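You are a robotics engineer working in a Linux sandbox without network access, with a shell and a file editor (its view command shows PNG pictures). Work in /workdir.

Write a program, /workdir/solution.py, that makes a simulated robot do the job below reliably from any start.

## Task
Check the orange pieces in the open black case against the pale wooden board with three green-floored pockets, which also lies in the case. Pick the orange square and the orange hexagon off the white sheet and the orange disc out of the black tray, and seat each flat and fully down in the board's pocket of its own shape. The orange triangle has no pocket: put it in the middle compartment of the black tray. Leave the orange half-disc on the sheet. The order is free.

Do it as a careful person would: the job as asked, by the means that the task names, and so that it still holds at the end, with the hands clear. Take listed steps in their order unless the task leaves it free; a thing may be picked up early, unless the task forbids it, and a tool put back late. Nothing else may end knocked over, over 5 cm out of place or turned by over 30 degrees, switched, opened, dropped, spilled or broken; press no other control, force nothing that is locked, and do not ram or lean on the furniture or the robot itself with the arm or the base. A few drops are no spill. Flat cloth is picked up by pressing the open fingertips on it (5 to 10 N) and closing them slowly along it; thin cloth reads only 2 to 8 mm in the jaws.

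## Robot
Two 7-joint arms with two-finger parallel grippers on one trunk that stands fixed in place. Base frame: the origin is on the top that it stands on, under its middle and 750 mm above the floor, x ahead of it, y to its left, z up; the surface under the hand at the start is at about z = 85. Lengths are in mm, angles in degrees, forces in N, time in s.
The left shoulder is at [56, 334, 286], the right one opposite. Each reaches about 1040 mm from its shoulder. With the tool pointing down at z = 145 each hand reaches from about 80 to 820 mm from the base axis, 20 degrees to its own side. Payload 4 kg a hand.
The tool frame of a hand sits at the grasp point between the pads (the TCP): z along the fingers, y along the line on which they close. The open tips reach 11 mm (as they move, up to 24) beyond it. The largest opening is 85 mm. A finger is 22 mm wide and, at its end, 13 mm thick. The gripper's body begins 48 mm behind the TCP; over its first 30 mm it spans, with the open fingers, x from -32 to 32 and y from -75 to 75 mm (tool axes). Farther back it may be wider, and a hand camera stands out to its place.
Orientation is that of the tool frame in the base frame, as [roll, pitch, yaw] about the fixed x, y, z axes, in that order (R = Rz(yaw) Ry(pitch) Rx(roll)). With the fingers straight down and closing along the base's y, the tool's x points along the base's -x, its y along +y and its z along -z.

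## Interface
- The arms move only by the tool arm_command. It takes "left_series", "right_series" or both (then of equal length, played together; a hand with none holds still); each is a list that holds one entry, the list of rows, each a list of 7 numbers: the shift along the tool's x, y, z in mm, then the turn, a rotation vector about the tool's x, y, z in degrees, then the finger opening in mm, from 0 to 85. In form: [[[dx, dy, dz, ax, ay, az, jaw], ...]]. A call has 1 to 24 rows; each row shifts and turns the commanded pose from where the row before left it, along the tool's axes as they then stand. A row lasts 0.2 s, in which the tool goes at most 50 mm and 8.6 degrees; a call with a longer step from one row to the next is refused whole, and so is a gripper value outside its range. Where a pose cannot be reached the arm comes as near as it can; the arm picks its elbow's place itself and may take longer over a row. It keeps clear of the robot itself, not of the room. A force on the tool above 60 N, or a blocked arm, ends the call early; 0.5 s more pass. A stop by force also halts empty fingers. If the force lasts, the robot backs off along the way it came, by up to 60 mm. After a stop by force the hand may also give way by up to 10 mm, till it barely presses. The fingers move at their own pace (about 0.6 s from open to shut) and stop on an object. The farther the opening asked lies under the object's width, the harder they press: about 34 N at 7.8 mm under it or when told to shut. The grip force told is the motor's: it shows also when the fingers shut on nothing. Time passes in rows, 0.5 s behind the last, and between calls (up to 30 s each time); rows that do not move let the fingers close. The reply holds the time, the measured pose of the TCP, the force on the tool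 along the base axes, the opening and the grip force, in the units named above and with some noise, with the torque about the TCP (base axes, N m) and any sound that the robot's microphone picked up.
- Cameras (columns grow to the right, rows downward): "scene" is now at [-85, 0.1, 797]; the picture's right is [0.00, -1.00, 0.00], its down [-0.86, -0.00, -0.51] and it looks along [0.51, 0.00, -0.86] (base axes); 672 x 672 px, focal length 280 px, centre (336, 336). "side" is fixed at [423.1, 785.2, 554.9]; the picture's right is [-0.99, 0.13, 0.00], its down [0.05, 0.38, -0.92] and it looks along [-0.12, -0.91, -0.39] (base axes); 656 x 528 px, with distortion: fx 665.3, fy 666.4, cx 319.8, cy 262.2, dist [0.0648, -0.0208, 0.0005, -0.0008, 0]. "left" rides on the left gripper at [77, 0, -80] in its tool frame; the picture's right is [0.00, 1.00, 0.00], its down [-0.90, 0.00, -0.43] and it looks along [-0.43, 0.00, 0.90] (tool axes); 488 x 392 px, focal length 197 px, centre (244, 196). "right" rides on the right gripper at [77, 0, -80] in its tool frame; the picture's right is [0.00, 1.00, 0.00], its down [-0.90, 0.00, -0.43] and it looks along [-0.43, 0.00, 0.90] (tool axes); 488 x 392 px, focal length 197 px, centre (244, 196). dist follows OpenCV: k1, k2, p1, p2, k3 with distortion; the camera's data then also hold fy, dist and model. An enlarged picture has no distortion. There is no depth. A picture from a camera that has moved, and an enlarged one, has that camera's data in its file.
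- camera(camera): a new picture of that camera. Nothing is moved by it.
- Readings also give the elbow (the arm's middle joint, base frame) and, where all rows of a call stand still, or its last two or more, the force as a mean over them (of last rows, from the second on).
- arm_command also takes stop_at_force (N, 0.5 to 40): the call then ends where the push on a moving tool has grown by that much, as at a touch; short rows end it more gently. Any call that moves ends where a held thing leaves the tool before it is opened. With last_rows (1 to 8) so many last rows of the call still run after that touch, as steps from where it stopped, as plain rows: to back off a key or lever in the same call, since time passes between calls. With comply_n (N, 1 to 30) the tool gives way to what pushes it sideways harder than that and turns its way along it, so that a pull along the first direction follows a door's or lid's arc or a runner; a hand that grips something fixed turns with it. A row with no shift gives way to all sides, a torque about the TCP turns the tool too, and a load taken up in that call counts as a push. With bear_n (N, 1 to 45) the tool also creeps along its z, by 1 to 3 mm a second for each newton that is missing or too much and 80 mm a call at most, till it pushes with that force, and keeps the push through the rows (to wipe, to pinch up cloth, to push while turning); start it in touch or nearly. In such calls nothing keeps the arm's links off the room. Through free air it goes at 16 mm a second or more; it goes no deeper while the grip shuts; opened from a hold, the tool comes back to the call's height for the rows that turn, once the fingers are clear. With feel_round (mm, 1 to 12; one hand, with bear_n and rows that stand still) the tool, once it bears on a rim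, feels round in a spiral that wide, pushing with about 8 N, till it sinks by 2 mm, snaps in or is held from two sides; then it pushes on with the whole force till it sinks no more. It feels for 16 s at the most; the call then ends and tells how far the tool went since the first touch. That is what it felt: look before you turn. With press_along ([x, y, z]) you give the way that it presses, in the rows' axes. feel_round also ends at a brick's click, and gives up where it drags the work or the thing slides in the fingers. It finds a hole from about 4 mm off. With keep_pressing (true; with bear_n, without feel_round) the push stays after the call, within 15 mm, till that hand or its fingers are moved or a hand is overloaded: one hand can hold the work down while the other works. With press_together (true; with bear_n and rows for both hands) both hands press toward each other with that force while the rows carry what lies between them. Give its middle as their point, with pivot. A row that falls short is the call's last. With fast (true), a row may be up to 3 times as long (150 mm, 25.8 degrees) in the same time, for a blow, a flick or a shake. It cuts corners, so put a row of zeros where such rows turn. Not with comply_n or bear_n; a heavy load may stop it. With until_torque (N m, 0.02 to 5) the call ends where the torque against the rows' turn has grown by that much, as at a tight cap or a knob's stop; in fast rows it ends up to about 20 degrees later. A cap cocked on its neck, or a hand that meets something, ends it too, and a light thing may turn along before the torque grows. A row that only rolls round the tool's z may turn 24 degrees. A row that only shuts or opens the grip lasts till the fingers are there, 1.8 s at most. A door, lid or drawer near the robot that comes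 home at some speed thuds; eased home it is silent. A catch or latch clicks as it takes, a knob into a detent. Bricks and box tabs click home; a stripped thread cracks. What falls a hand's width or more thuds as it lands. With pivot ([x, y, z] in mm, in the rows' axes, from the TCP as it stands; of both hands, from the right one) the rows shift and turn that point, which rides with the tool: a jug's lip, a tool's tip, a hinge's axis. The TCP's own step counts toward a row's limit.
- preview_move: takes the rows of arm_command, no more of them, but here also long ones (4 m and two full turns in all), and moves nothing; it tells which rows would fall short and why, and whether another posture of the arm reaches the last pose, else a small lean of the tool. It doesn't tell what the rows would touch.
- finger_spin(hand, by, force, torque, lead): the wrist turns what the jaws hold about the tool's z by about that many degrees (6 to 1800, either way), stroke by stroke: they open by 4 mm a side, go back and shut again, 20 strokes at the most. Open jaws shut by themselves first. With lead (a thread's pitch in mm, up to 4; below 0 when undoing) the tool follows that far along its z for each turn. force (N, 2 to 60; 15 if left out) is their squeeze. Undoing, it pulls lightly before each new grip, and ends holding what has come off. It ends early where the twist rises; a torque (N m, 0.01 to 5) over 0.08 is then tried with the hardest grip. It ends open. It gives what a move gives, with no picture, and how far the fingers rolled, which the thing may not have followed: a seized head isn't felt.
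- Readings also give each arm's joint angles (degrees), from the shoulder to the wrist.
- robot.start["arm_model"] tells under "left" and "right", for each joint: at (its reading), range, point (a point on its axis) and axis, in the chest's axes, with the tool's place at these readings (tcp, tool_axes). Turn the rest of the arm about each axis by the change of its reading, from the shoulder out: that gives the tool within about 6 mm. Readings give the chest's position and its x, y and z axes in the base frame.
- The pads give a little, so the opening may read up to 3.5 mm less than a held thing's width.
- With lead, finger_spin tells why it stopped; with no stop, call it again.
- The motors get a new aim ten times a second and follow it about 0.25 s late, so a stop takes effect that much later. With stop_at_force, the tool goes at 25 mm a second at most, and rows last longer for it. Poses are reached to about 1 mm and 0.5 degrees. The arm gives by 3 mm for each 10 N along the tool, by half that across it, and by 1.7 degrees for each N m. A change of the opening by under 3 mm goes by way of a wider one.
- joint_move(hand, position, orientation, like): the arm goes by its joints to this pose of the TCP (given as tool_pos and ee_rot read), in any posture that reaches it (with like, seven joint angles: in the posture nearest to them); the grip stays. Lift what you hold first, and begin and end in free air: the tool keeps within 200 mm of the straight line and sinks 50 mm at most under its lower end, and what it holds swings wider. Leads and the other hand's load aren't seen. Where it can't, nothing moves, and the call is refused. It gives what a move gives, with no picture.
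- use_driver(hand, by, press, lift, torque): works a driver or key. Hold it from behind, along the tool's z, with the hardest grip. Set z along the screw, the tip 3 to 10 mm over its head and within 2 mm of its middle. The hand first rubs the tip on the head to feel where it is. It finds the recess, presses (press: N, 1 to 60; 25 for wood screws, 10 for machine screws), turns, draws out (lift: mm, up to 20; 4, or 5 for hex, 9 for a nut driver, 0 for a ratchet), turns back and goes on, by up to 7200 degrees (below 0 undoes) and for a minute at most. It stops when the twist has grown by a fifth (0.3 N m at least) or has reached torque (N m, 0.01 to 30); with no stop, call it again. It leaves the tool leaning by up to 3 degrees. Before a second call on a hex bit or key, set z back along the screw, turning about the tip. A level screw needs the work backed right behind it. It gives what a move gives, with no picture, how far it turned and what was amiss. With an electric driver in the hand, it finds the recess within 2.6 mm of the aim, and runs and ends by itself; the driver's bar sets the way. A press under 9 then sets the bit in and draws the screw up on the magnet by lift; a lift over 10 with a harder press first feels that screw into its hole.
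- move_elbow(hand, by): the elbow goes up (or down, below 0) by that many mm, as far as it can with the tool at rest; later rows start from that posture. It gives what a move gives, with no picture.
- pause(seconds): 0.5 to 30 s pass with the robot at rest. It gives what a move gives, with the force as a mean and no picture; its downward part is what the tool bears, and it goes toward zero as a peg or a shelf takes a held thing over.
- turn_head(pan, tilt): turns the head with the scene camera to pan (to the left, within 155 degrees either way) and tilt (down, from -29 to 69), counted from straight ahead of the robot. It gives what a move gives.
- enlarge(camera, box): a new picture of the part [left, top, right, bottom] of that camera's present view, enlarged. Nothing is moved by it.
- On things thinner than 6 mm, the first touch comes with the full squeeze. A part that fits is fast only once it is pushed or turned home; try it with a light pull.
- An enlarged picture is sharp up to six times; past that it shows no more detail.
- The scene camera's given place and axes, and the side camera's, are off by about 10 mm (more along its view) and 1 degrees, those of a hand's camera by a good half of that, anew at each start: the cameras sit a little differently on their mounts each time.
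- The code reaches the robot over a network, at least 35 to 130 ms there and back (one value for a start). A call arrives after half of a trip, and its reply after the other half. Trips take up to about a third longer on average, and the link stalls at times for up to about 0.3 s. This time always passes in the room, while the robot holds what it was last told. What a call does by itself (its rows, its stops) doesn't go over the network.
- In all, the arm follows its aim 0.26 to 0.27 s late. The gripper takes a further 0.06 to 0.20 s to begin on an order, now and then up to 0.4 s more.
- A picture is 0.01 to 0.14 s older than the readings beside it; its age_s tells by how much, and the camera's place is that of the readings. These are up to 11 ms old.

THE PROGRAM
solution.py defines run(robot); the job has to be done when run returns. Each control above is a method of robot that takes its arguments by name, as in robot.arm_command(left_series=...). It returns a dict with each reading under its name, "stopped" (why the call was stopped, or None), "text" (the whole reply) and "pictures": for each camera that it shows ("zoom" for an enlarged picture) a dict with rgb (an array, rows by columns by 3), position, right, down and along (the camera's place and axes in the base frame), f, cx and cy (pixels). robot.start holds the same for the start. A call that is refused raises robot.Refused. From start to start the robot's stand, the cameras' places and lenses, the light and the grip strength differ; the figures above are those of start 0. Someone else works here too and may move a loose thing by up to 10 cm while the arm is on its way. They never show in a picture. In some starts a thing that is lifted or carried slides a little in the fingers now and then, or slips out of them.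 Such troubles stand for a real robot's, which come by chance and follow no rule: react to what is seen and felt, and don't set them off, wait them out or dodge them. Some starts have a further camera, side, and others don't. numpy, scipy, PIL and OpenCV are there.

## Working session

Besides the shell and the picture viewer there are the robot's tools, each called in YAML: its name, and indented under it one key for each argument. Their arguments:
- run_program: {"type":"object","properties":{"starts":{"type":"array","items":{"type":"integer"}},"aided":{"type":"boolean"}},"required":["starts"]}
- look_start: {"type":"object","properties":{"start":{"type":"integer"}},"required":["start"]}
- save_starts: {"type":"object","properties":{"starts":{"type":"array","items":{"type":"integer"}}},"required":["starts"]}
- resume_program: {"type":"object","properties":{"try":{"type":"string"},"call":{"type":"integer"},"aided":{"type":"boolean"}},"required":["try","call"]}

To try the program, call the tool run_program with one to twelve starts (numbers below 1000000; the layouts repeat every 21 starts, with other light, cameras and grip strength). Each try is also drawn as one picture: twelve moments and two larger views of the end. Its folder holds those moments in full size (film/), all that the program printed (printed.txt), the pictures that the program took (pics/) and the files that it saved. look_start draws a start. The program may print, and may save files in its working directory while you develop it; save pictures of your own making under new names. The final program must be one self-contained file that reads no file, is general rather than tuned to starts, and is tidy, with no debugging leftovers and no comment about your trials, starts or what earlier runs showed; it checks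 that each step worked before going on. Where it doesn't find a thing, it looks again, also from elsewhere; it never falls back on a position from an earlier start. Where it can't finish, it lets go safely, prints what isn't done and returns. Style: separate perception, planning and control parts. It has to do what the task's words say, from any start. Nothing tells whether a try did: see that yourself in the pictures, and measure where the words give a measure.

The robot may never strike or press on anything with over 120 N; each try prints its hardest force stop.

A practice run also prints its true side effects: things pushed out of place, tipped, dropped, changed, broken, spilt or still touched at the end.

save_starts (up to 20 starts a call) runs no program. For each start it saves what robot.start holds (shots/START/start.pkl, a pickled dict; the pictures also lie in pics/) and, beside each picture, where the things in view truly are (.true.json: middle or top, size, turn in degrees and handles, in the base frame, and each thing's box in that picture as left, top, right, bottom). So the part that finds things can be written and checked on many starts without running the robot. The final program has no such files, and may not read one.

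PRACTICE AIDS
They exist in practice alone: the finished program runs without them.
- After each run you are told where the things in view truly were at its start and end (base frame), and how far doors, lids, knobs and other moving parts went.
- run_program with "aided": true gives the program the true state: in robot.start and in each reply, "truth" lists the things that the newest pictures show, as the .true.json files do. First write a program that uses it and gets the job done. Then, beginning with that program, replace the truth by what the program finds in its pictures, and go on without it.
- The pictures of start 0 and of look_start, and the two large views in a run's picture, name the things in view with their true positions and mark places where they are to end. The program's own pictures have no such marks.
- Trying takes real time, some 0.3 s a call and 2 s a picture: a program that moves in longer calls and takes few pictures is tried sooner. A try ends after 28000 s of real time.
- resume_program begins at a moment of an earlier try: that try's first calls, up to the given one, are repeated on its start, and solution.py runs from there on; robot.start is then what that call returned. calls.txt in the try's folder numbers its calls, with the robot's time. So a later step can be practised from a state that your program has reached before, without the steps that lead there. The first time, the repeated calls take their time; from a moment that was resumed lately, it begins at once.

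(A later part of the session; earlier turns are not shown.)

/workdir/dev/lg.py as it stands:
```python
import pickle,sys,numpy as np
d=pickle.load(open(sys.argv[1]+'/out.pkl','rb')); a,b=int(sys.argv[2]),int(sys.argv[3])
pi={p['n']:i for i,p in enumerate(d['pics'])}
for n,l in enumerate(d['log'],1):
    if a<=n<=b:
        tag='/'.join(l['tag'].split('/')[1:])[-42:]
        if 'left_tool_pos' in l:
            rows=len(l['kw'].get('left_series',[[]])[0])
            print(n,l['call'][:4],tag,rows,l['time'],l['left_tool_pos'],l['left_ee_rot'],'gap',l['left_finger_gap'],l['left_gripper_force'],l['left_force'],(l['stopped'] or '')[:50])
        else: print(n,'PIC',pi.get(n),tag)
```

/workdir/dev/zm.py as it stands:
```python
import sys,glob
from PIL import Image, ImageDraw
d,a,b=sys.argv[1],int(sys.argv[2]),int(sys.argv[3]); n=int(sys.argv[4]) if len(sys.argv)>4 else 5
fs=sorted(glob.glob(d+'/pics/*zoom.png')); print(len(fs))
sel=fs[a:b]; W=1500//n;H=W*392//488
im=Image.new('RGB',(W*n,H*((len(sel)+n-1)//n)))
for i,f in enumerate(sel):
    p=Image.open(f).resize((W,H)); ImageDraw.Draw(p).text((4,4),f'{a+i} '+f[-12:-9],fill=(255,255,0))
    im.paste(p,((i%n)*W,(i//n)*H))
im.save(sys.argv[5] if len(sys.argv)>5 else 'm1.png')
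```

```bash
cd /workdir && cat src/b_perception.py
```

```text
# ==================================================================================================
# Perception
# ==================================================================================================

GAMMA = 1.8
EDGE_NOISE, EDGE_TOLERANCE = 0.5, 0.45
FLAT, FLAT_ALLOWANCE = 0.3, 0.08


def _hue_and_saturation(rgb):
    hsv = cv2.cvtColor(rgb, cv2.COLOR_RGB2HSV)
    return hsv[..., 0], hsv[..., 1], hsv[..., 2]


def is_orange(rgb):
    hue, saturation, value = _hue_and_saturation(rgb)
    return (hue > 15) & (hue < 50) & (saturation > 0.66) & (value > 45)


def is_wood(rgb):
    hue, saturation, value = _hue_and_saturation(rgb)
    return (hue > 20) & (hue < 62) & (saturation > 0.17) & (saturation < 0.66) & (value > 55)


def is_white(rgb):
    _, _, value = _hue_and_saturation(rgb)
    return (value > 0.55 * np.percentile(value, 95)) & ~is_wood(rgb)


class Picture:
    """A picture with its camera. `mount` corrects the camera's place, axes and focal length."""

    def __init__(self, shot, mount=np.zeros(7)):
        self.light = cv2.GaussianBlur((shot["rgb"] / np.float32(255)) ** GAMMA, (0, 0), 0.6)
        given = Pose(shot["position"], np.array([shot["right"], shot["down"], shot["along"]]).T)
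        self.camera = given @ Pose(mount[:3], rotation(mount[3:6]))
        self.focal = shot["f"] * (1 + mount[6] / 100)
        self.centre = np.array([shot["cx"], shot["cy"]]) - 0.5
        self.size = np.array(self.light.shape[1::-1])
        self.covered = np.zeros(self.light.shape[:2], np.uint8)

    def cover(self, points):
        """Marks the convex body with these corners as being in the way."""
        cv2.fillConvexPoly(self.covered, cv2.convexHull(np.round(self.pixels(points)).astype(np.int32)), 1)

    def pixels(self, points):
        local = self.camera.local(points)
        return self.centre + self.focal * local[..., :2] / np.maximum(local[..., 2:], 1e-3)

    def seen_at_height(self, point, z):
        """Where the line of sight to a point passes this height."""
        line = point - self.camera.at
        return self.camera.at + line * (z - self.camera.at[2]) / line[2]

    def pixel_size(self, point):
        return float(np.linalg.norm(point - self.camera.at) / self.focal)

    def shows(self, points):
        pixels = self.pixels(points)
        return ((pixels >= 0) & (pixels <= self.size - 1)).all(axis=-1)

    def shows_freely(self, points):
        columns, rows = np.clip(self.pixels(points), 0, self.size - 1).round().astype(int).T
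        return self.shows(points) & (self.covered[rows, columns] == 0)

    def colours(self, points):
        """The colours at a 2-D array of points."""
        pixels = np.clip(self.pixels(points), -9, 9999).astype(np.float32)
        return 255 * cv2.remap(self.light, pixels, None, cv2.INTER_LINEAR) ** (1 / GAMMA)


class PlanView:
    """A picture redrawn true to scale on the xy plane of a frame, out to `reach` from its origin."""

    def __init__(self, picture, plane, reach, step):
        ticks = np.arange(-round(reach / step), round(reach / step) + 1) * step
        self.plane, self.step = plane, step
        self.points = plane.place(np.dstack([*np.meshgrid(ticks, ticks), np.zeros((len(ticks),) * 2)]))
        self.rgb = picture.colours(self.points)
        self.seen = picture.shows(self.points)

    def _best_fit(self, evidence, stencil, distance, radius, yaws):
        """The pose in the plane at which a stencil, drawn from a shape's signed distance, scores highest."""
        half = int(radius / self.step) + 1
        evidence = np.atleast_3d(evidence) * self.seen[..., None]
        evidence = np.pad(evidence.astype(np.float32), [(half, half), (half, half), (0, 0)])
        ticks = np.arange(-half, half + 1) * self.step
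        grid = np.stack(np.meshgrid(ticks, ticks), -1)
        best = (None, -np.inf)
        for yaw in yaws:
            weights = stencil(distance(grid @ rotation(UP * yaw)[:2, :2])).astype(np.float32)
            _, score, _, (column, row) = cv2.minMaxLoc(cv2.matchTemplate(evidence, weights, cv2.TM_CCORR))
            if score > best[1]:
                best = (Pose(self.points[row, column], self.plane.axes @ rotation(UP * yaw)), score)
        return best

    def match_colour(self, colour, distance, radius, bands, yaws):
        """Where a shape has this colour in a band inside its edge and lacks it in a band outside.

        Gives the pose and a score, which is 1 for a perfect fit.
        """
        def stencil(depth):
            inner, outer = (depth <= 0) & (depth > -bands[0]), (depth > 0) & (depth < bands[1])
            return (inner / inner.sum() - outer / outer.sum()) / 2

        return self._best_fit(2.0 * colour(self.rgb) - 1, stencil, distance, radius + bands[1], yaws)

    def match_shade(self, distance, radius, yaws):
        """Where it gets lighter, however faintly, on leaving a shape. Gives the pose and a score."""
        shade = np.log(cv2.GaussianBlur(self.rgb.mean(axis=2), (0, 0), 0.8) + 8)
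        rise = np.dstack(np.gradient(shade, self.step))
        rise /= np.linalg.norm(rise, axis=2, keepdims=True) + 0.04

        def stencil(depth):
            band = np.exp(-(depth / self.step) ** 2)
            return np.dstack(np.gradient(depth, self.step)) * (band / band.sum())[..., None]

        return self._best_fit(rise, stencil, distance, radius + 3, yaws)


@dataclass
class Face:
    """The flat top of a thing: its edges, its colour, and how deep its sides of that colour are."""
    points: np.ndarray
    normals: np.ndarray
    distance: callable
    colour: callable
    channel: tuple
    depth: float = 0.0


def _board_distance(points):
    pockets = np.min([pocket.distance(points) for pocket in POCKETS.values()], axis=0)
    return np.maximum(BOARD.distance(points), -pockets)


def _compartment_distance(points):
    return np.min([compartment.distance(points) for compartment in COMPARTMENTS], axis=0)


def _board_face():
    points, normals = zip(*(pocket.rim(4) for pocket in POCKETS.values()))
    return Face(np.vstack(points), -np.vstack(normals), _board_distance, is_wood, (1, 0, 0))


BOARD_FACE = _board_face()
SHEET_FACE = Face(*SHEET.rim(8), SHEET.distance, is_white, (0, 0, 1))
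PIECE_FACES = {kind: Face(*kind.outline.rim(2), kind.outline.distance, is_orange, (1, 0, -1), THICKNESS)
               for kind in KINDS}


def find_edges(picture, face, pose, reach):
    """Pixels at which the face ends, sought within `reach` of where `pose` puts its edges."""
    sight = pose.local(picture.camera.at) - face.points
    side_widths = np.clip(face.depth * (sight * face.normals).sum(axis=1) / sight[:, 2], 0, 8)
    step = min(reach / 15, picture.pixel_size(pose.at) / 2)
    width = int(max(2.5 * picture.pixel_size(pose.at), 0.5) / step)  # a fall takes a few pixels
    steps = np.arange(-reach - 1, reach + 0.5 + side_widths.max(), step)
    tracks = pose.place(face.points[:, None] + face.normals[:, None] * steps[:, None])
    colours = picture.colours(tracks)
    profile = cv2.blur(colours ** GAMMA @ np.float32(face.channel), (3, 1))
    earlier = profile[:, np.maximum(np.arange(len(steps)) - width, 0)]
    fallen = (profile < 0.78 ** GAMMA * earlier) & (steps < reach + 0.5 + side_widths[:, None])
    first = fallen.argmax(axis=1)
    usable = (picture.shows(tracks).all(axis=1) & picture.shows_freely(pose.place(face.points))
              & (first > 2) & face.colour(colours[:, :4].mean(axis=1, keepdims=True))[:, 0])
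    near = np.abs(np.arange(1, len(steps)) - first[:, None]) <= width
    fall = (np.maximum(-np.diff(profile, axis=1), 0) ** 2 * near)[usable]
    middles = (tracks[usable, 1:] + tracks[usable, :-1]) / 2
    return picture.pixels((middles * fall[..., None]).sum(axis=1) / fall.sum(axis=1, keepdims=True))


def edge_errors(camera, rays, face, pose, bias=0.0):
    """How far from the face's edge each ray (in the camera's axes) passes. Where a side shows,
    the edge that was found may be the side's upper or its lower one."""
    origin, rays = pose.local(camera.at), rays @ camera.axes.T @ pose.axes
    upper = face.distance(origin - rays * origin[2] / rays[:, 2:]) - bias
    if not face.depth:
        return upper
    lower = face.distance(origin - rays * (origin[2] + face.depth) / rays[:, 2:]) - bias
    return np.where((lower < upper) & (np.abs(lower) < np.abs(upper)), lower, upper)


def _rays(picture, pixels, zoom=1.0):
    return np.c_[(pixels - picture.centre) / (picture.focal * zoom), np.ones(len(pixels))]


def adjust(errors, values, spread, scale, rounds=6):
    """Values that make the errors small, heedless of errors far beyond `scale`, and that stay
    within about `spread` of zero where the errors say little."""
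    for _ in range(rounds):
        now = errors(values)
        slopes = np.array([errors(values + step) - now for step in np.diag(spread) / 1000]).T * 1000
        weights = 1 / (1 + (now / scale) ** 2) ** 2 / EDGE_NOISE ** 2
        normal = slopes.T * weights @ slopes + np.eye(len(values))
        values = values - spread * np.linalg.solve(normal, slopes.T * weights @ now + values / spread)
    return values


def fit_face(pictures, face, pose, height=1.0, tilt=0.05, reaches=(4, 2, 1)):
    """Refine a face's pose on its edges; its height and tilt are known to about the given amounts.

    Gives the pose and, as its support, the share of the edges that agree with it.
    """
    spread = np.array([20, 20, height, tilt, tilt, 20, 0.3])
    pixel = [p.pixel_size(pose.at) for p in pictures]
    change, support = np.zeros(7), 0.0
    for reach in reaches:
        rays = [_rays(p, find_edges(p, face, pose.nudged(change), reach)) for p in pictures]
        if sum(map(len, rays)) < 12:
            return pose, 0.0

        def errors(trial):
            """The last value allows for blur, which moves all edges in or out by part of a pixel."""
            moved = pose.nudged(trial)
            return np.concatenate([edge_errors(p.camera, r, face, moved, trial[6] * size)
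                                   for p, r, size in zip(pictures, rays, pixel)])

        change = adjust(errors, change, spread, 0.6 * reach)
        in_view = [max(p.shows_freely(pose.nudged(change).place(face.points)).mean(), 0.55) for p in pictures]
        support = np.sum(np.abs(errors(change)) < EDGE_TOLERANCE) / (len(face.points) * sum(in_view))
    return pose.nudged(change), float(support)


def find_sheet(picture, near, reach):
    """The white sheet's rough pose on the level of `near`, or None. Its frame is also that of the case."""
    view = PlanView(picture, Pose(near), reach + SHEET.radius, 3.0)
    pose, score = view.match_colour(is_white, SHEET.distance, SHEET.radius, (20, 12), np.arange(-44, 45, 2))
    return pose if score > 0.5 else None


def find_board(picture, near, reach):
    """The board's rough pose on the level of `near`, from its colour and its pockets, or None."""
    view = PlanView(picture, Pose(near), reach + BOARD.radius, 3.0)
    pose, score = view.match_colour(is_wood, BOARD.distance, BOARD.radius, (14, 8), np.arange(-90, 90, 4))
    if score < 0.35:
        return None
    yaws = np.add.outer([0, 180], np.arange(-3, 4, 1.5)).ravel()
    view = PlanView(picture, pose, BOARD.radius + 10, 1.5)
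    return view.match_colour(is_wood, _board_distance, BOARD.radius, (5, 5), yaws)[0]


def find_tray(picture, near, reach):
    """The tray's pose, from its rim, which is lighter than the walls below it, or None."""
    view = PlanView(picture, near, reach + TRAY.radius, 1.2)
    pose, _ = view.match_shade(_compartment_distance, TRAY.radius, np.arange(-15, 16))
    view = PlanView(picture, pose, TRAY.radius, 0.7)
    pose, score = view.match_shade(_compartment_distance, TRAY.radius, np.arange(-2, 3) / 3)
    return pose if score > 0.45 and picture.shows(pose.place(TRAY.ring())).all() else None


def orange_patches(picture, near, reach):
    """The orange patches of a piece's size on the level of `near`: their middles and half widths."""
    view = PlanView(picture, Pose(near), reach, 1.5)
    _, _, stats, middles = cv2.connectedComponentsWithStats(is_orange(view.rgb).astype(np.uint8))
    return [(view.points[round(row), round(column)], max(width, height) * view.step / 2)
            for (_, _, width, height, area), (column, row) in zip(stats[1:], middles[1:])
            if 120 < area * view.step ** 2 < 6000]


def _match_piece(picture, kind, plane, reach):
    view = PlanView(picture, plane, reach, 0.8)
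    return view.match_colour(is_orange, kind.outline.distance, kind.outline.radius, (6, 3),
                             np.arange(0, kind.period or 1, 6))


def refit_piece(picture, kind, pose, height, tilt):
    """A piece that should be at about this pose, from one picture: its pose and its support.

    One picture tells little of height and tilt, so they are given up only on clear evidence.
    """
    face = replace(PIECE_FACES[kind], channel=(1, -1, -1))  # sets shaded orange off against lit wood
    kept, free = (fit_face([picture], face, pose, *spread, (5, 3, 2, 1))
                  for spread in ((height, tilt), (2, 10)))
    return free if free[1] > kept[1] + 0.15 else kept


def fit_piece(pictures, kind, pose, resting_height):
    """A piece's pose and its support, from the pictures that show it well.

    It is taken to lie flat on what is under it, unless another pose fits its edges clearly better.
    """
    face = PIECE_FACES[kind]
    good = [p for p in pictures if p.shows_freely(pose.place(face.points)).mean() > 0.9
            and fit_face([p], face, pose, 2, 3)[1] > 0.55]
    if not good:
        return pose, 0.0
    free, support = fit_face(good, face, pose, 5, 8 if len(good) > 1 else 3, (4, 3, 2, 1))
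    resting = good[0].seen_at_height(free.at, resting_height(free.at))
    flat = fit_face(good, face, Pose.level(resting, free.yaw), 0.15)
    return flat if flat[1] > support - FLAT_ALLOWANCE else (free, support)


def find_pieces(pictures, near, reach, resting_height):
    """The pieces that lie about level, as {kind: pose}, and the patches that none of them explains."""
    fits, patches = [], []
    for picture in pictures[::-1]:
        for middle, size in orange_patches(picture, near, reach):
            patches.append(middle)
            sure = {kind: pose for support, kind, pose in fits if support > 0.85}
            if size < 28 and any(level_distance(middle, pose.at) < 8 for pose in sure.values()):
                continue
            for kind in (kind for kind in KINDS if kind not in sure):
                pose, score = _match_piece(picture, kind, Pose(middle), size + 12)
                if score > 0.4:
                    pose, support = fit_piece(pictures, kind, pose, resting_height)
                    fits.append((support, kind, pose))
    pieces = {}
    for support, kind, pose in sorted(fits, key=lambda fit: -fit[0]):
        if support > 0.6 and all(level_distance(pose.at, other.at) > 14 for other in pieces.values()):
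            pieces.setdefault(kind, pose)
    return pieces, [middle for middle in patches
                    if all(level_distance(middle, pose.at) > 14 for pose in pieces.values())]


def _silhouette(picture, pose, kind):
    """The outline of a piece in a picture, in pixels."""
    corners = pose.place(np.r_[kind.outline.ring(), kind.outline.ring(-THICKNESS)])
    return Outline(cv2.convexHull(np.float32(picture.pixels(corners)))[:, 0])


def _patch_border(picture, near, others):
    """Pixels round the orange patch nearest to a point, but for those that belong to the other pieces."""
    orange = is_orange(255 * picture.light ** (1 / GAMMA)).astype(np.uint8)
    orange = cv2.morphologyEx(orange, cv2.MORPH_OPEN, np.ones((3, 3)))
    size, aim, borders = picture.pixel_size(near), picture.pixels(near), []
    for contour in cv2.findContours(orange, cv2.RETR_EXTERNAL, cv2.CHAIN_APPROX_NONE)[0]:
        border = contour[:, 0].astype(float)
        for kind, pose in others.items():
            border = border[_silhouette(picture, pose, kind).distance(border) * size > 1.5]
        if len(border) * size > 35:
            borders.append(border[::len(border) // 60 + 1])
    return min(borders, key=lambda border: np.linalg.norm(border.mean(axis=0) - aim), default=None)


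def _triangulate(views):
    """The point nearest to the lines of sight through the middles of the pictures' pixels."""
    matrix, sums = np.zeros((3, 3)), np.zeros(3)
    for picture, pixels in views:
        line = picture.camera.axes @ _rays(picture, pixels).mean(axis=0)
        across = np.eye(3) - np.outer(line, line) / (line @ line)
        matrix, sums = matrix + across, sums + across @ picture.camera.at
    return np.linalg.lstsq(matrix, sums, rcond=None)[0]


def find_leaning_piece(pictures, kind, near, others):
    """A piece at any tilt, from its outline in two or more pictures: its pose and its support."""
    views = [(picture, _patch_border(picture, near, others)) for picture in pictures]
    views = [(picture, border) for picture, border in views if border is not None]
    middle = _triangulate(views)
    if len(views) < 2 or np.linalg.norm(middle - near) > 70:
        return Pose(near), 0.0

    def errors(pose):
        return np.concatenate([_silhouette(picture, pose, kind).distance(border) * picture.pixel_size(middle)
                               for picture, border in views])

    def refined(pose, scale):
        spread = np.array([6, 6, 6, 15, 15, 15])
        return pose.nudged(adjust(lambda change: errors(pose.nudged(change)), np.zeros(6), spread, scale, 3))

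    def support(pose):
        return float(np.mean(np.abs(errors(pose)) < 0.6))

    poses = [Pose(middle, rotation(direction(axis) * tilt)) @ Pose.level(UP * THICKNESS / 2, turn)
             for tilt in (15, 40, 65, 88) for axis in range(0, 360, 30)
             for turn in np.arange(0, kind.period or 1, 30)]
    for count, scale in (30, 4), (10, 2), (4, 0.8):
        poses.sort(key=lambda pose: np.abs(errors(pose)).mean())
        poses = [refined(pose, scale) for pose in poses[:count]]
    best = max(poses, key=support)
    upper_face = best if best.axes[2, 2] > 0 else best @ Pose(-UP * THICKNESS, np.diag([1, -1, -1]))
    return upper_face, support(best)


def calibrate(shots, board):
    """Adjust the hand camera's mount and the board's pose until all pictures agree on the pockets.

    Gives the mount, the board's pose and each picture's share of agreeing edges.
    """
    given = [Picture(shot) for shot in shots]
    fits = [fit_face([picture], BOARD_FACE, find_board(picture, board.at, 40) or board, 20, 3, (5, 3, 1.5))
            for picture in given]
    if sum(support > 0.4 for _, support in fits) < 3:
        return np.zeros(7), board, [0.0] * len(shots)
    marks = BOARD.rim(100)[0]

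    def rough_errors(trial):
        mount, pose = Pose(trial[:3], rotation(trial[3:6])), board.nudged(trial[7:])
        return np.concatenate([(p.camera @ mount).local(pose.place(marks)) - p.camera.local(seen.place(marks))
                               for p, (seen, support) in zip(given, fits) if support > 0.4]).ravel()

    def errors(trial):
        mount, pose = Pose(trial[:3], rotation(trial[3:6])), board.nudged(trial[7:])
        return [edge_errors(p.camera @ mount, _rays(p, pixels, 1 + trial[6] / 100), BOARD_FACE, pose)
                for p, pixels in zip(given, edges)]

    spread, values = np.array([10, 10, 10, 2, 2, 2, 0.3, 50, 50, 4, 0.03, 0.03, 20]), np.zeros(13)
    for scale in (100, 5):
        values = adjust(rough_errors, values, spread, scale, 3)
    for reach in (4, 2, 1):
        edges = [find_edges(Picture(shot, values[:7]), BOARD_FACE, board.nudged(values[7:]), reach)
                 for shot in shots]
        values = adjust(lambda trial: np.concatenate(errors(trial)), values, spread, 0.6 * reach, 3)
    supports = [np.sum(np.abs(e) < EDGE_TOLERANCE) / len(BOARD_FACE.points) for e in errors(values)]
    return values[:7], board.nudged(values[7:]), supports


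def reading_offset(shots, tools):
    """By how much the hand camera's given places lie off the frame of the tool's readings."""
    terms = np.vstack([np.c_[tool.axes, np.eye(3)] for tool in tools] + [[0, 0, 0, 0, 0, 0.5]])
    spans = [shot["position"] - tool.at for shot, tool in zip(shots, tools)]
    return np.linalg.lstsq(terms, np.concatenate([*spans, [0]]), rcond=None)[0][3:]


class Cameras:
    """Takes pictures, and corrects those of the hand camera."""

    def __init__(self, robot, tool):
        self.robot = robot
        self.whole = Picture(robot.start["pictures"]["left"])
        self.in_tool = tool.inverse() @ self.whole.camera
        self.mount, self.offset = np.zeros(7), np.zeros(3)

    def scene(self):
        return Picture(self.robot.camera(camera="scene")["pictures"]["scene"])

    def hand_shot(self, tool, points):
        """What the hand camera sees of these points, as large as they fit."""
        self.whole.camera = tool @ self.in_tool @ Pose(self.mount[:3], rotation(self.mount[3:6]))
        pixels, size = np.clip(self.whole.pixels(points), 0, self.whole.size), self.whole.size
        extent = size * np.clip(np.max(np.ptp(pixels, axis=0) / size), 1 / 6, 1)
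        corner = np.clip((pixels.min(axis=0) + pixels.max(axis=0) - extent) / 2, 0, size - extent)
        box = [int(round(edge)) for edge in (*corner, *(corner + extent))]
        return self.robot.enlarge(camera="left", box=box)["pictures"]["zoom"]

    def corrected(self, shot, tool, gap):
        """A hand camera's shot as a picture in which the fingers' ends are marked."""
        picture = Picture({**shot, "position": shot["position"] - self.offset}, self.mount)
        fingers = finger_points(gap - 2)
        fingers = fingers[fingers[:, 2] > tip_reach(gap) - 35]
        for side in (-1, 1):
            picture.cover(tool.place(fingers[fingers[:, 1] * side > 0]))
        return picture
```

```bash
cd /workdir && ls runs/018_start44 | head; ls runs/018_start44/pics | wc -l; cat runs/018_start44/notes.txt 2>/dev/null | tail -90 | head -70; python3 dev/zm.py runs/018_start44 38 48 4
```

```text
calls.txt
film
film.png
notes.txt
out.pkl
pics
printed.txt
solution.py
222
249/62    disc [537.  133.5  89.9] -2.3 0.0 False
249/62  GRASP disc 270.54 0 2 7 168.45
252/63     look disc [537.  133.4  89.9] -9.19 0.0 0.65
252/63     floor 84.94 87.9 [ 0.  -0.2 -1.9]
Looking again: the fingers did not get hold of the disc.
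266/65  board [228.7  20.   94.6] 0.06 0.89
270/66  sheet [398.5  -0.2  88.1] 0.34 1.0
273/67  tray [567.8   1.2 116.9] 0.21
273/67    half-disc [436.5 -23.9  92.9] 127.24 0.0 False
273/67    triangle [567.5   0.4  92.9] 90.56 0.0 True
273/67    hexagon [228.5 -50.6  95.9] -0.26 0.0 True
273/67    square [228.5  91.   95.7] 0.06 2.37 True
273/67    disc [536.  133.   89.9] -9.25 0.0 False
281/70  inspected [228.5  91.   95.7] 3 ['square']
281/70    square [228.5  91.3  95.8] -0.04 0.0 True
281/70  GRASP disc 270.21 0 -2 7 127.04
286/71     look disc [536.1 133.4  89.9] -11.39 0.0 0.65
286/71     floor 84.94 87.9 [ 0.4  1.2 -1.8]
Looking again: the fingers did not get hold of the disc.
298/73  board [228.7  20.   94.6] 0.07 0.89
302/74  sheet [398.4  -0.3  88.2] 0.34 1.0
305/75  tray [567.8   1.2 116.9] 0.54
305/75    half-disc [436.5 -24.1  92.8] 127.24 0.0 False
305/75    triangle [567.4   0.5  92.9] 90.46 0.0 True
305/75    hexagon [228.5 -50.6  96. ] -0.14 0.0 True
305/75    square [228.4  91.   96. ] -0.05 0.0 True
305/75    disc [535.9 133.2  89.9] 8.89 0.0 False
Looking again: there is no room to take the disc.
311/77  board [228.5  20.2  94.6] 0.05 0.89
315/78  sheet [398.4  -0.1  88.2] 0.35 1.0
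317/79  tray [567.8   1.2 116.9] 0.54
317/79    half-disc [436.3 -23.9  92.9] 127.72 0.0 False
317/79    triangle [567.3   0.5  92.9] 90.63 0.0 True
317/79    hexagon [228.4 -50.4  95.9] -0.07 0.0 True
317/79    square [228.2  91.   95.9] 0.14 0.01 True
317/79    disc [535.8 133.2  89.9] 2.1 0.0 False
317/79  GRASP disc 270.54 0 2 7 137.42
322/80     look disc [536.  133.6  89.9] 10.04 0.01 0.67
322/80     floor 84.94 87.98 [ 0.1  0.6 -1.9]
Looking again: the fingers did not get hold of the disc.
336/82  board [228.6  20.   94.6] 0.06 0.9
340/83  sheet [398.4  -0.2  88.1] 0.35 1.0
343/84  tray [567.8   1.2 116.9] 0.54
343/84    triangle [567.6   0.3  92.9] 90.44 0.0 True
343/84    hexagon [228.4 -50.6  95.9] -0.12 0.0 True
343/84    half-disc [436.5 -23.9  92.8] 127.29 0.0 False
343/84    square [228.3  91.3  97.2] -0.13 5.74 False
343/84    disc [537.  133.2  89.9] 9.96 0.0 False
351/87  inspected [228.3  91.3  97.2] 3 ['square']
351/87    square [228.5  91.4  95.9] -0.02 0.01 True
Looking again: there is no room to take the disc.
356/89  board [228.6  20.   94.6] 0.07 0.89
360/90  sheet [398.4  -0.2  88.2] 0.3 1.0
363/91  tray [567.8   1.2 116.9] 0.54
363/91    triangle [567.6   0.4  92.9] 90.42 0.0 True
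363/91    hexagon [228.5 -50.5  95.9] -0.08 0.0 True
363/91    half-disc [436.5 -23.8  92.9] 127.17 0.0 False
363/91    square [228.4  90.9  95.8] 0.06 0.01 True
363/91    disc [537.  133.3  89.9] -9.47 0.0 False
Looking again: there is no room to take the disc.
369/93  board [228.9  20.2  94.6] 0.05 0.89
374/94  sheet [398.5  -0.1  87.9] 0.31 1.0
376/95  tray [567.8   1.2 116.9] 0.54
376/95    half-disc [436.5 -23.8  92.9] 127.23 0.0 False
376/95    triangle [567.5   0.4  92.9] 90.72 0.0 True
376/95    hexagon [228.7 -50.3  95.9] -0.18 0.0 True
376/95    square [228.6  91.   95.9] -0.02 0.01 True
376/95    disc [537.  133.3  89.9] -4.04 0.0 False
Looking again: there is no room to take the disc.
382/97  board [228.5  20.   94.6] 0.07 0.89
106
```

View /workdir/m1.png

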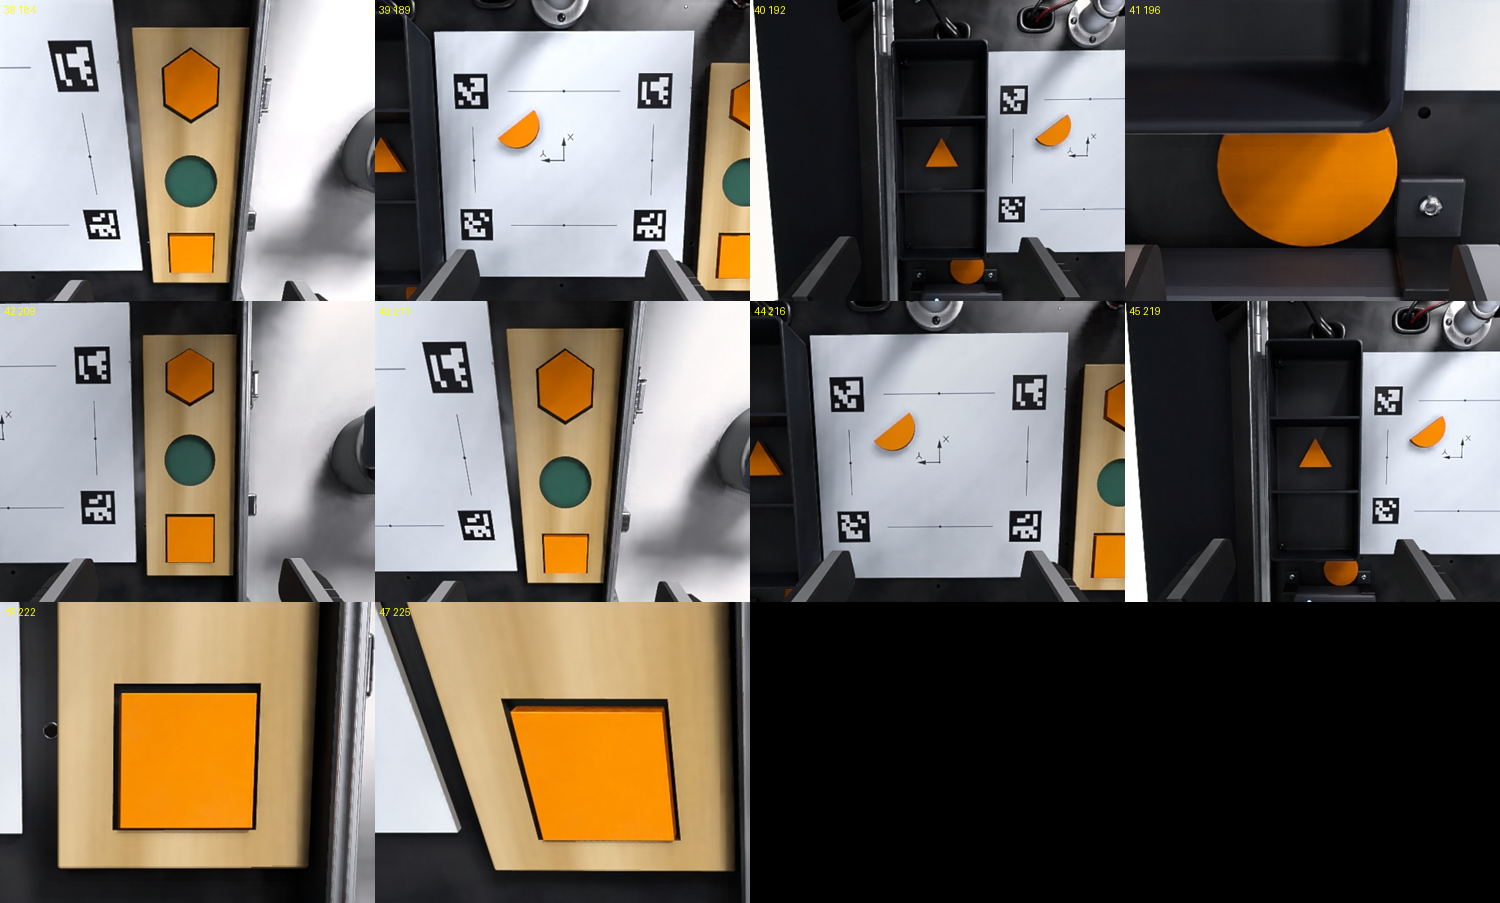

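```bash
cd /workdir && python3 dev/lg.py runs/018_start44 138 206 | cut -c1-220; cat dev/zm.py; cat dev/build.sh
```

```text
138 arm_ work_a_round/move/pick/settle/follow 9 232.1 [569.7, 70.3, 114.7] [179.9, 0.1, -89.4] gap 47.6 0.1 [-0.3, 0.0, -0.3] 
139 arm_ work_a_round/move/pick/settle/shift 1 232.8 [569.1, 68.8, 115.0] [179.9, 0.1, -89.4] gap 48.1 0.2 [0.3, -0.2, 0.0] 
140 arm_ work_a_round/move/pick/touch_down/shift 6 234.7 [569.1, 68.5, 110.5] [179.9, 0.1, -89.4] gap 48.1 0.2 [1.2, -0.3, 0.6] stopped in row 6 (left hand): the force on the too
141 arm_ work_a_round/move/pick/shift 1 235.5 [569.2, 68.5, 112.5] [179.9, 0.1, -89.4] gap 48.1 0.1 [-0.1, -0.1, -0.1] 
142 arm_ work_a_round/move/pick/squeeze/grip 1 237.0 [569.3, 68.5, 112.6] [179.9, 0.1, -89.4] gap 41.1 20.2 [-0.2, 0.3, -0.2] 
143 arm_ work_a_round/move/pick/rise/follow 8 239.2 [569.0, 68.5, 146.3] [179.9, 0.1, -89.4] gap 41.1 20.2 [0.8, -0.2, 0.0] 
144 PIC 37 ork_a_round/move/pick/look_at_load/look_at
145 arm_ _a_round/move/put/bring_over/travel/follow 21 246.7 [523.8, 122.2, 153.5] [-179.6, 0.0, -65.1] gap 33.2 0.1 [0.6, 0.0, 0.1] stopped in row 11 (left hand): the held thing left
146 arm_ recover/grip 1 247.8 [523.9, 121.6, 153.8] [-179.6, -0.1, -65.4] gap 41.0 0.0 [0.0, -0.6, -0.3] 
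147 arm_ recover/rise/follow 5 249.4 [523.4, 121.4, 161.9] [179.9, 0.0, -65.4] gap 41.0 0.0 [0.2, -0.8, -0.4] 
148 arm_ urvey/pictures_of/try_travel/travel/follow 10 252.2 [377.4, 105.0, 185.3] [179.9, -9.9, -77.7] gap 41.0 0.1 [0.0, 0.3, 0.2] 
149 arm_ urvey/pictures_of/try_travel/travel/follow 10 254.9 [226.8, 87.5, 205.9] [-179.6, -20.1, -90.2] gap 41.0 0.1 [0.9, 0.8, 0.9] 
150 arm_ work_a_round/survey/pictures_of/grip 1 256.1 [227.2, 87.6, 207.0] [-179.6, -20.1, -90.1] gap 85.0 0.1 [-0.1, 0.4, 0.8] 
151 PIC 38 work_a_round/survey/pictures_of
152 arm_ urvey/pictures_of/try_travel/travel/follow 8 258.5 [229.5, 45.2, 224.4] [179.8, -0.3, -89.9] gap 85.0 0.1 [0.9, -0.6, 0.5] 
153 PIC 39 work_a_round/survey/pictures_of
154 move _travel/travel/swing_elbow_out/raise_elbow 0 260.3 [229.4, 45.3, 223.7] [179.6, 0.1, -89.9] gap 85.0 0.1 [-0.2, -0.7, 0.6] 
155 arm_ urvey/pictures_of/try_travel/travel/follow 6 262.1 [224.5, 19.8, 202.8] [-179.8, -10.3, -90.3] gap 85.0 0.1 [0.0, 0.0, -0.6] 
156 arm_ urvey/pictures_of/try_travel/travel/follow 11 264.9 [397.7, 67.6, 200.4] [-180.0, -19.9, -89.6] gap 85.0 0.1 [0.4, 0.6, -1.1] 
157 PIC 40 work_a_round/survey/pictures_of
158 move _travel/travel/swing_elbow_out/raise_elbow 0 266.8 [397.6, 67.6, 200.6] [-179.9, -19.9, -89.6] gap 85.0 0.1 [0.5, -0.3, -0.5] 
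159 arm_ _tray/pictures_of/try_travel/travel/follow 10 269.5 [568.2, 68.3, 231.5] [179.9, -19.9, -90.1] gap 85.0 0.1 [-0.1, 0.3, -0.3] 
160 PIC 41 ork_a_round/survey/update_tray/pictures_of
161 arm_ work_a_round/move/pick/grip 1 274.8 [568.1, 68.4, 231.6] [180.0, -19.9, -90.1] gap 48.2 0.0 [0.7, -0.8, 0.2] 
162 arm_ work_a_round/move/pick/travel/follow 8 277.1 [536.0, 134.5, 154.7] [-179.9, -0.1, -89.8] gap 48.2 0.1 [0.8, -0.1, 0.2] 
163 PIC 42 work_a_round/move/pick/look_at
164 arm_ work_a_round/move/pick/settle/follow 11 280.0 [534.4, 132.7, 111.6] [180.0, -0.1, -89.3] gap 48.2 0.0 [0.4, -0.2, -0.6] 
165 arm_ work_a_round/move/pick/settle/shift 1 280.8 [533.7, 133.6, 111.3] [180.0, -0.1, -89.3] gap 48.2 0.0 [-0.4, -0.5, 0.2] 
166 arm_ work_a_round/move/pick/settle/shift 1 281.6 [535.4, 134.0, 111.8] [180.0, -0.1, -89.3] gap 48.2 0.1 [-0.3, -0.2, -0.2] 
167 arm_ work_a_round/move/pick/touch_down/shift 6 283.2 [535.8, 133.5, 109.3] [179.9, -0.1, -89.3] gap 48.2 0.4 [-0.4, 0.9, 1.4] stopped in row 5 (left hand): the force on the too
168 arm_ work_a_round/move/pick/shift 1 284.0 [535.8, 133.8, 110.2] [180.0, -0.1, -89.3] gap 48.2 0.0 [-0.1, -0.1, -0.2] 
169 arm_ work_a_round/move/pick/squeeze/grip 1 285.4 [538.7, 133.7, 113.1] [-179.7, 0.0, -89.0] gap 34.0 4.9 [7.4, -1.0, 2.3] 
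170 arm_ recover/grip 1 287.2 [539.9, 133.6, 113.7] [-179.5, -0.1, -89.0] gap 42.2 0.0 [-0.3, 0.5, -0.5] 
171 arm_ recover/rise/follow 9 289.6 [535.4, 133.4, 158.4] [179.4, 0.2, -89.4] gap 42.2 0.0 [-0.2, -0.1, 1.2] 
172 arm_ urvey/pictures_of/try_travel/travel/follow 10 292.4 [382.6, 109.8, 184.0] [179.8, -9.9, -89.5] gap 42.2 0.2 [-0.3, 0.2, -0.2] 
173 arm_ urvey/pictures_of/try_travel/travel/follow 10 295.0 [227.7, 90.3, 208.0] [-179.9, -20.4, -90.0] gap 42.2 0.1 [-0.1, 0.2, 0.4] 
174 arm_ work_a_round/survey/pictures_of/grip 1 296.2 [227.8, 90.3, 207.9] [-180.0, -20.4, -90.0] gap 85.2 0.1 [-0.1, -0.2, -0.3] 
175 PIC 43 work_a_round/survey/pictures_of
176 arm_ urvey/pictures_of/try_travel/travel/follow 8 298.6 [230.1, 44.2, 224.4] [-180.0, 0.1, -89.9] gap 85.2 0.1 [0.6, 0.4, -0.5] 
177 PIC 44 work_a_round/survey/pictures_of
178 move _travel/travel/swing_elbow_out/raise_elbow 0 300.8 [230.1, 43.9, 224.6] [-180.0, 0.0, -89.9] gap 85.2 0.0 [0.7, 0.5, -0.4] 
179 arm_ urvey/pictures_of/try_travel/travel/follow 5 302.4 [223.6, 18.9, 201.4] [-180.0, -9.9, -90.2] gap 85.2 0.1 [0.2, -0.9, -0.1] 
180 arm_ urvey/pictures_of/try_travel/travel/follow 11 305.2 [398.2, 66.8, 202.1] [-180.0, -19.7, -90.1] gap 85.2 0.1 [1.2, -0.4, -0.2] 
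181 PIC 45 work_a_round/survey/pictures_of
182 move _travel/travel/swing_elbow_out/raise_elbow 0 307.2 [398.1, 67.0, 202.1] [-179.9, -19.7, -90.1] gap 85.2 0.0 [0.9, 0.3, 0.7] 
183 arm_ _tray/pictures_of/try_travel/travel/follow 10 309.8 [566.2, 70.2, 230.4] [-180.0, -20.2, -89.7] gap 85.2 0.0 [-0.1, -0.2, -0.3] 
184 PIC 46 ork_a_round/survey/update_tray/pictures_of
185 arm_ spect/pictures_of/try_travel/travel/follow 10 316.6 [421.8, 107.2, 198.6] [-179.8, -20.2, -90.1] gap 85.2 0.2 [-0.7, 0.0, 0.3] 
186 arm_ spect/pictures_of/try_travel/travel/follow 10 319.2 [271.6, 143.7, 170.2] [179.7, -19.7, -90.0] gap 85.2 0.2 [-0.6, -0.6, -0.5] 
187 PIC 47 work_a_round/survey/inspect/pictures_of
188 arm_ spect/pictures_of/try_travel/travel/follow 9 321.8 [183.8, 100.8, 182.5] [-179.7, 9.7, -89.8] gap 85.2 0.1 [0.3, -0.1, -0.8] 
189 PIC 48 work_a_round/survey/inspect/pictures_of
190 move _travel/travel/swing_elbow_out/raise_elbow 0 323.7 [183.9, 100.9, 182.4] [-179.8, 9.6, -89.8] gap 85.2 0.0 [0.9, -1.6, -1.0] 
191 arm_ spect/pictures_of/try_travel/travel/follow 10 326.3 [205.9, 140.2, 179.5] [179.8, -4.8, -119.9] gap 85.2 0.1 [0.2, 0.8, -0.7] 
192 PIC 49 work_a_round/survey/inspect/pictures_of
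193 arm_ work_a_round/move/pick/grip 1 328.7 [205.4, 139.8, 179.6] [179.8, -4.7, -120.2] gap 48.4 0.1 [0.4, -0.3, -0.4] 
194 move ve/pick/travel/swing_elbow_out/raise_elbow 0 330.4 [205.7, 139.9, 179.6] [179.8, -4.7, -120.1] gap 48.4 0.0 [0.3, -0.9, 1.1] 
195 arm_ work_a_round/move/pick/travel/follow 10 333.0 [369.2, 137.4, 167.5] [179.7, -2.6, -104.8] gap 48.4 0.1 [-0.1, 0.0, 0.7] 
196 arm_ work_a_round/move/pick/travel/follow 10 335.7 [533.9, 132.7, 154.5] [-179.7, 0.2, -89.6] gap 48.4 0.1 [0.4, -0.3, 1.1] 
197 PIC 50 work_a_round/move/pick/look_at
198 arm_ work_a_round/move/pick/settle/follow 11 338.6 [534.1, 133.9, 112.2] [179.8, 0.0, -89.6] gap 48.4 0.0 [-0.6, -0.1, -0.2] 
199 arm_ work_a_round/move/pick/touch_down/shift 6 340.2 [534.6, 133.9, 109.1] [179.8, 0.1, -89.6] gap 48.4 0.2 [0.0, -0.4, 0.4] stopped in row 5 (left hand): the force on the too
200 arm_ work_a_round/move/pick/shift 1 341.0 [534.8, 132.9, 110.0] [179.8, 0.0, -89.6] gap 48.4 0.1 [0.0, 0.0, -0.7] 
201 arm_ work_a_round/move/pick/squeeze/grip 1 343.1 [539.1, 132.6, 113.7] [-179.1, -0.2, -89.3] gap 33.6 0.4 [-0.6, 0.1, 1.0] stopped in row 1 (left hand): the held thing left 
202 arm_ recover/grip 1 344.1 [539.1, 132.7, 113.6] [-179.1, -0.2, -89.3] gap 41.2 0.1 [-0.7, -0.9, 0.1] 
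203 arm_ recover/rise/follow 10 346.7 [539.0, 133.0, 161.6] [-179.9, -0.1, -89.3] gap 41.2 0.1 [0.3, -0.2, -0.2] 
204 arm_ urvey/pictures_of/try_travel/travel/follow 10 349.4 [382.3, 110.0, 185.1] [179.9, -9.9, -89.8] gap 41.2 0.0 [-0.5, -0.4, 0.1] 
205 arm_ urvey/pictures_of/try_travel/travel/follow 10 352.0 [230.7, 87.7, 207.6] [179.8, -20.0, -89.6] gap 41.2 0.0 [-0.7, -0.2, -0.5] 
206 arm_ work_a_round/survey/pictures_of/grip 1 353.2 [230.8, 87.6, 207.5] [179.8, -20.0, -89.5] gap 85.3 0.1 [0.4, 0.0, -0.3] 
import sys,glob
from PIL import Image, ImageDraw
d,a,b=sys.argv[1],int(sys.argv[2]),int(sys.argv[3]); n=int(sys.argv[4]) if len(sys.argv)>4 else 5
fs=sorted(glob.glob(d+'/pics/*zoom.png')); print(len(fs))
sel=fs[a:b]; W=1500//n;H=W*392//488
im=Image.new('RGB',(W*n,H*((len(sel)+n-1)//n)))
for i,f in enumerate(sel):
    p=Image.open(f).resize((W,H)); ImageDraw.Draw(p).text((4,4),f'{a+i} '+f[-12:-9],fill=(255,255,0))
    im.paste(p,((i%n)*W,(i//n)*H))
im.save(sys.argv[5] if len(sys.argv)>5 else 'm1.png')
#!/bin/sh
cd /workdir; cat src/[a-e]_*.py > final.py; if [ "$1" = final ]; then python3 dev/strip.py; else cat final.py dev/hook.py $1 > solution.py; fi; python3 -c "import solution"
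```

```bash
cd /workdir && cat dev/t20.py | head -60; ls dev; cat runs/018_start44/printed.txt | tail -30
```

```text
import sys,pickle,time; sys.path.insert(0,'/workdir')
from final import *
d=pickle.load(open('/workdir/runs/013_start6/out.pkl','rb'))
arm=Arm(d['start'],'left')
for S in [(450,0),(400,50)]:
  S=np.array([*S,88.]); sc=Scene(Pose.level(S,0),Pose.level(S+(-171,20,6.7),0),Pose.level(S+(168,2,29),0)); P=Planner(arm,sc)
  def T(kind,at,yaw=0,tilt=(0,0,0)):
    sc.pieces={kind:Pose(S+at,rotation(tilt)@rotation(UP*yaw)),HALF_DISC:Pose.level(S+(37,-24,5),127)}
    t=time.time(); g=P.choose_grasp(kind,[]); t1=time.time(); s=P.choose_slide(kind)
    with np.printoptions(precision=0,suppress=True): print(kind.name,at,g and (round(g.heading),g.lean,round(g.difficulty)),s and (s[0].at-S,s[0].heading,s[0].lean,s[1]),round(t1-t,1),round(time.time()-t1,1))
  T(DISC,(171,69,5));T(DISC,(168,75,5));T(DISC,(163,70,5));T(DISC,(159,70,5));T(DISC,(146,62,5));T(DISC,(190,90,5));T(DISC,(146,-60,5))
  T(TRIANGLE,(140,52,5),20);T(TRIANGLE,(108,20,5),0);T(HEXAGON,(-120,-40,8.3),0,(0,12,0));T(SQUARE,(-118,40,8.3),40,(0,12,0));T(DISC,(141,75,18),0,(0,42,0));T(DISC,(104,75,18),0,(0,-42,0))
  T(SQUARE,(-5,-30,5),20);T(SQUARE,(-190,90,11.7),5);T(SQUARE,(-165,94,10),2,(3,-5,0))
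ba.py
build.sh
cmd.py
e1.py
e2.py
e3.py
ed.py
final_v3.py
hook.py
kin.py
kin0.py
ld.py
lg.py
lib.py
lid.py
mont.py
scen1.py
scen2.py
scen3.py
servo.py
src_v1
src_v2
src_v3
stress.py
stress_body.py
stress_head.py
strip.py
t1.py
t10.py
t11.py
t12.py
t13.py
t14.py
t15.py
t16.py
t17.py
t18.py
t19.py
t2.py
t20.py
t21.py
t22.py
t23.py
t24.py
t25.py
t26.py
t27.py
t28.py
t29.py
t3.py
t30.py
t4.py
t5.py
t6.py
t7.py
t8.py
t9.py
zm.py
Looking again: the triangle is not where it was expected.
Looking again: the left arm was stopped: stopped in row 11 (left hand): the held thing left the tool; the commanded pose is now the measured one.
Looking again: the fingers did not get hold of the disc.
Looking again: the fingers did not get hold of the disc.
Looking again: the fingers did not get hold of the disc.
Looking again: the fingers did not get hold of the disc.
Looking again: the fingers did not get hold of the disc.
Looking again: there is no room to take the disc.
Looking again: the fingers did not get hold of the disc.
Looking again: there is no room to take the disc.
Looking again: there is no room to take the disc.
Looking again: there is no room to take the disc.
Looking again: there is no room to take the disc.
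Not done: not seen in place: disc
cpu 98 time 695.4 calls 410 pics 107
```

```bash
cd /workdir && cat dev/lg.py; cat dev/hook.py; for d in runs/01[678]_*; do grep -H -c "held thing left" $d/printed.txt; done | grep -v ":0"
```

```text
import pickle,sys,numpy as np
d=pickle.load(open(sys.argv[1]+'/out.pkl','rb')); a,b=int(sys.argv[2]),int(sys.argv[3])
pi={p['n']:i for i,p in enumerate(d['pics'])}
for n,l in enumerate(d['log'],1):
    if a<=n<=b:
        tag='/'.join(l['tag'].split('/')[1:])[-42:]
        if 'left_tool_pos' in l:
            rows=len(l['kw'].get('left_series',[[]])[0])
            print(n,l['call'][:4],tag,rows,l['time'],l['left_tool_pos'],l['left_ee_rot'],'gap',l['left_finger_gap'],l['left_gripper_force'],l['left_force'],(l['stopped'] or '')[:50])
        else: print(n,'PIC',pi.get(n),tag)


# ---- practice-only recorder
import pickle, sys, traceback, time as _time
_run = run; _cur = [0, 0]
class _Rec:
    def __init__(s, robot):
        s._r = robot; s.start = robot.start; s.Refused = robot.Refused; s.log = []; s.pics = []; s.last = robot.start
    def __getattr__(s, name):
        f = getattr(s._r, name)
        def call(**kw):
            fr = sys._getframe(1); tags = []
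            while fr: tags.append(fr.f_code.co_name); fr = fr.f_back
            tag = '/'.join(t for t in tags[::-1] if not t.startswith('_') and t not in ('run', 'run_path', '<module>', '_call', 'hand_shot', 'hand_picture', 'picture', 'main', '_play'))
            r = f(**kw)
            if name == 'enlarge': _notes.append(f'      [call {len(s.log)+1} pic {len(s.pics)}]') if 0 else None; _cur[:] = [len(s.log)+1, len(s.pics)]
            if 'left_tool_pos' in r: s.last = r
            s.log.append(dict(call=name, kw=kw, tag=tag, **{a: b for a, b in r.items() if a != 'pictures'}))
            for c, p in (r.get('pictures') or {}).items():
                s.pics.append(dict(p, tag=tag[-40:], cam=c, n=len(s.log), truth=r.get('truth'), state={a: b for a, b in s.last.items() if a != 'pictures'}))
            return r
        return call
_notes=[]; _print=print
def print(*a, **k):
    _notes.append(' '.join(map(str,a))); _print(*a, **k)
def note(*items):
    with np.printoptions(precision=1, suppress=True, linewidth=200):
        _notes.append(f'{_cur[0]:3d}/{_cur[1]:<3d} '+' '.join(str(round(item, 2) if isinstance(item, float) else item) for item in items))
def run(robot):
    rec = _Rec(robot); t = _time.process_time()
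    try: _run(rec)
    except Exception: traceback.print_exc(file=sys.stdout)
    print('cpu', round(_time.process_time() - t), 'time', rec.last['time'], 'calls', len(rec.log), 'pics', len(rec.pics))
    open('notes.txt','w').write('\n'.join(_notes)+'\n')
    pickle.dump(dict(log=rec.log, pics=rec.pics, start=dict(robot.start)), open('out.pkl', 'wb'))
runs/016_start20/printed.txt:2
runs/016_start22/printed.txt:2
runs/016_start25/printed.txt:1
runs/016_start30/printed.txt:2
runs/017_start32/printed.txt:1
runs/017_start35/printed.txt:1
runs/017_start39/printed.txt:2
runs/017_start40/printed.txt:1
runs/017_start41/printed.txt:1
runs/018_start44/printed.txt:1
runs/018_start53/printed.txt:2
```

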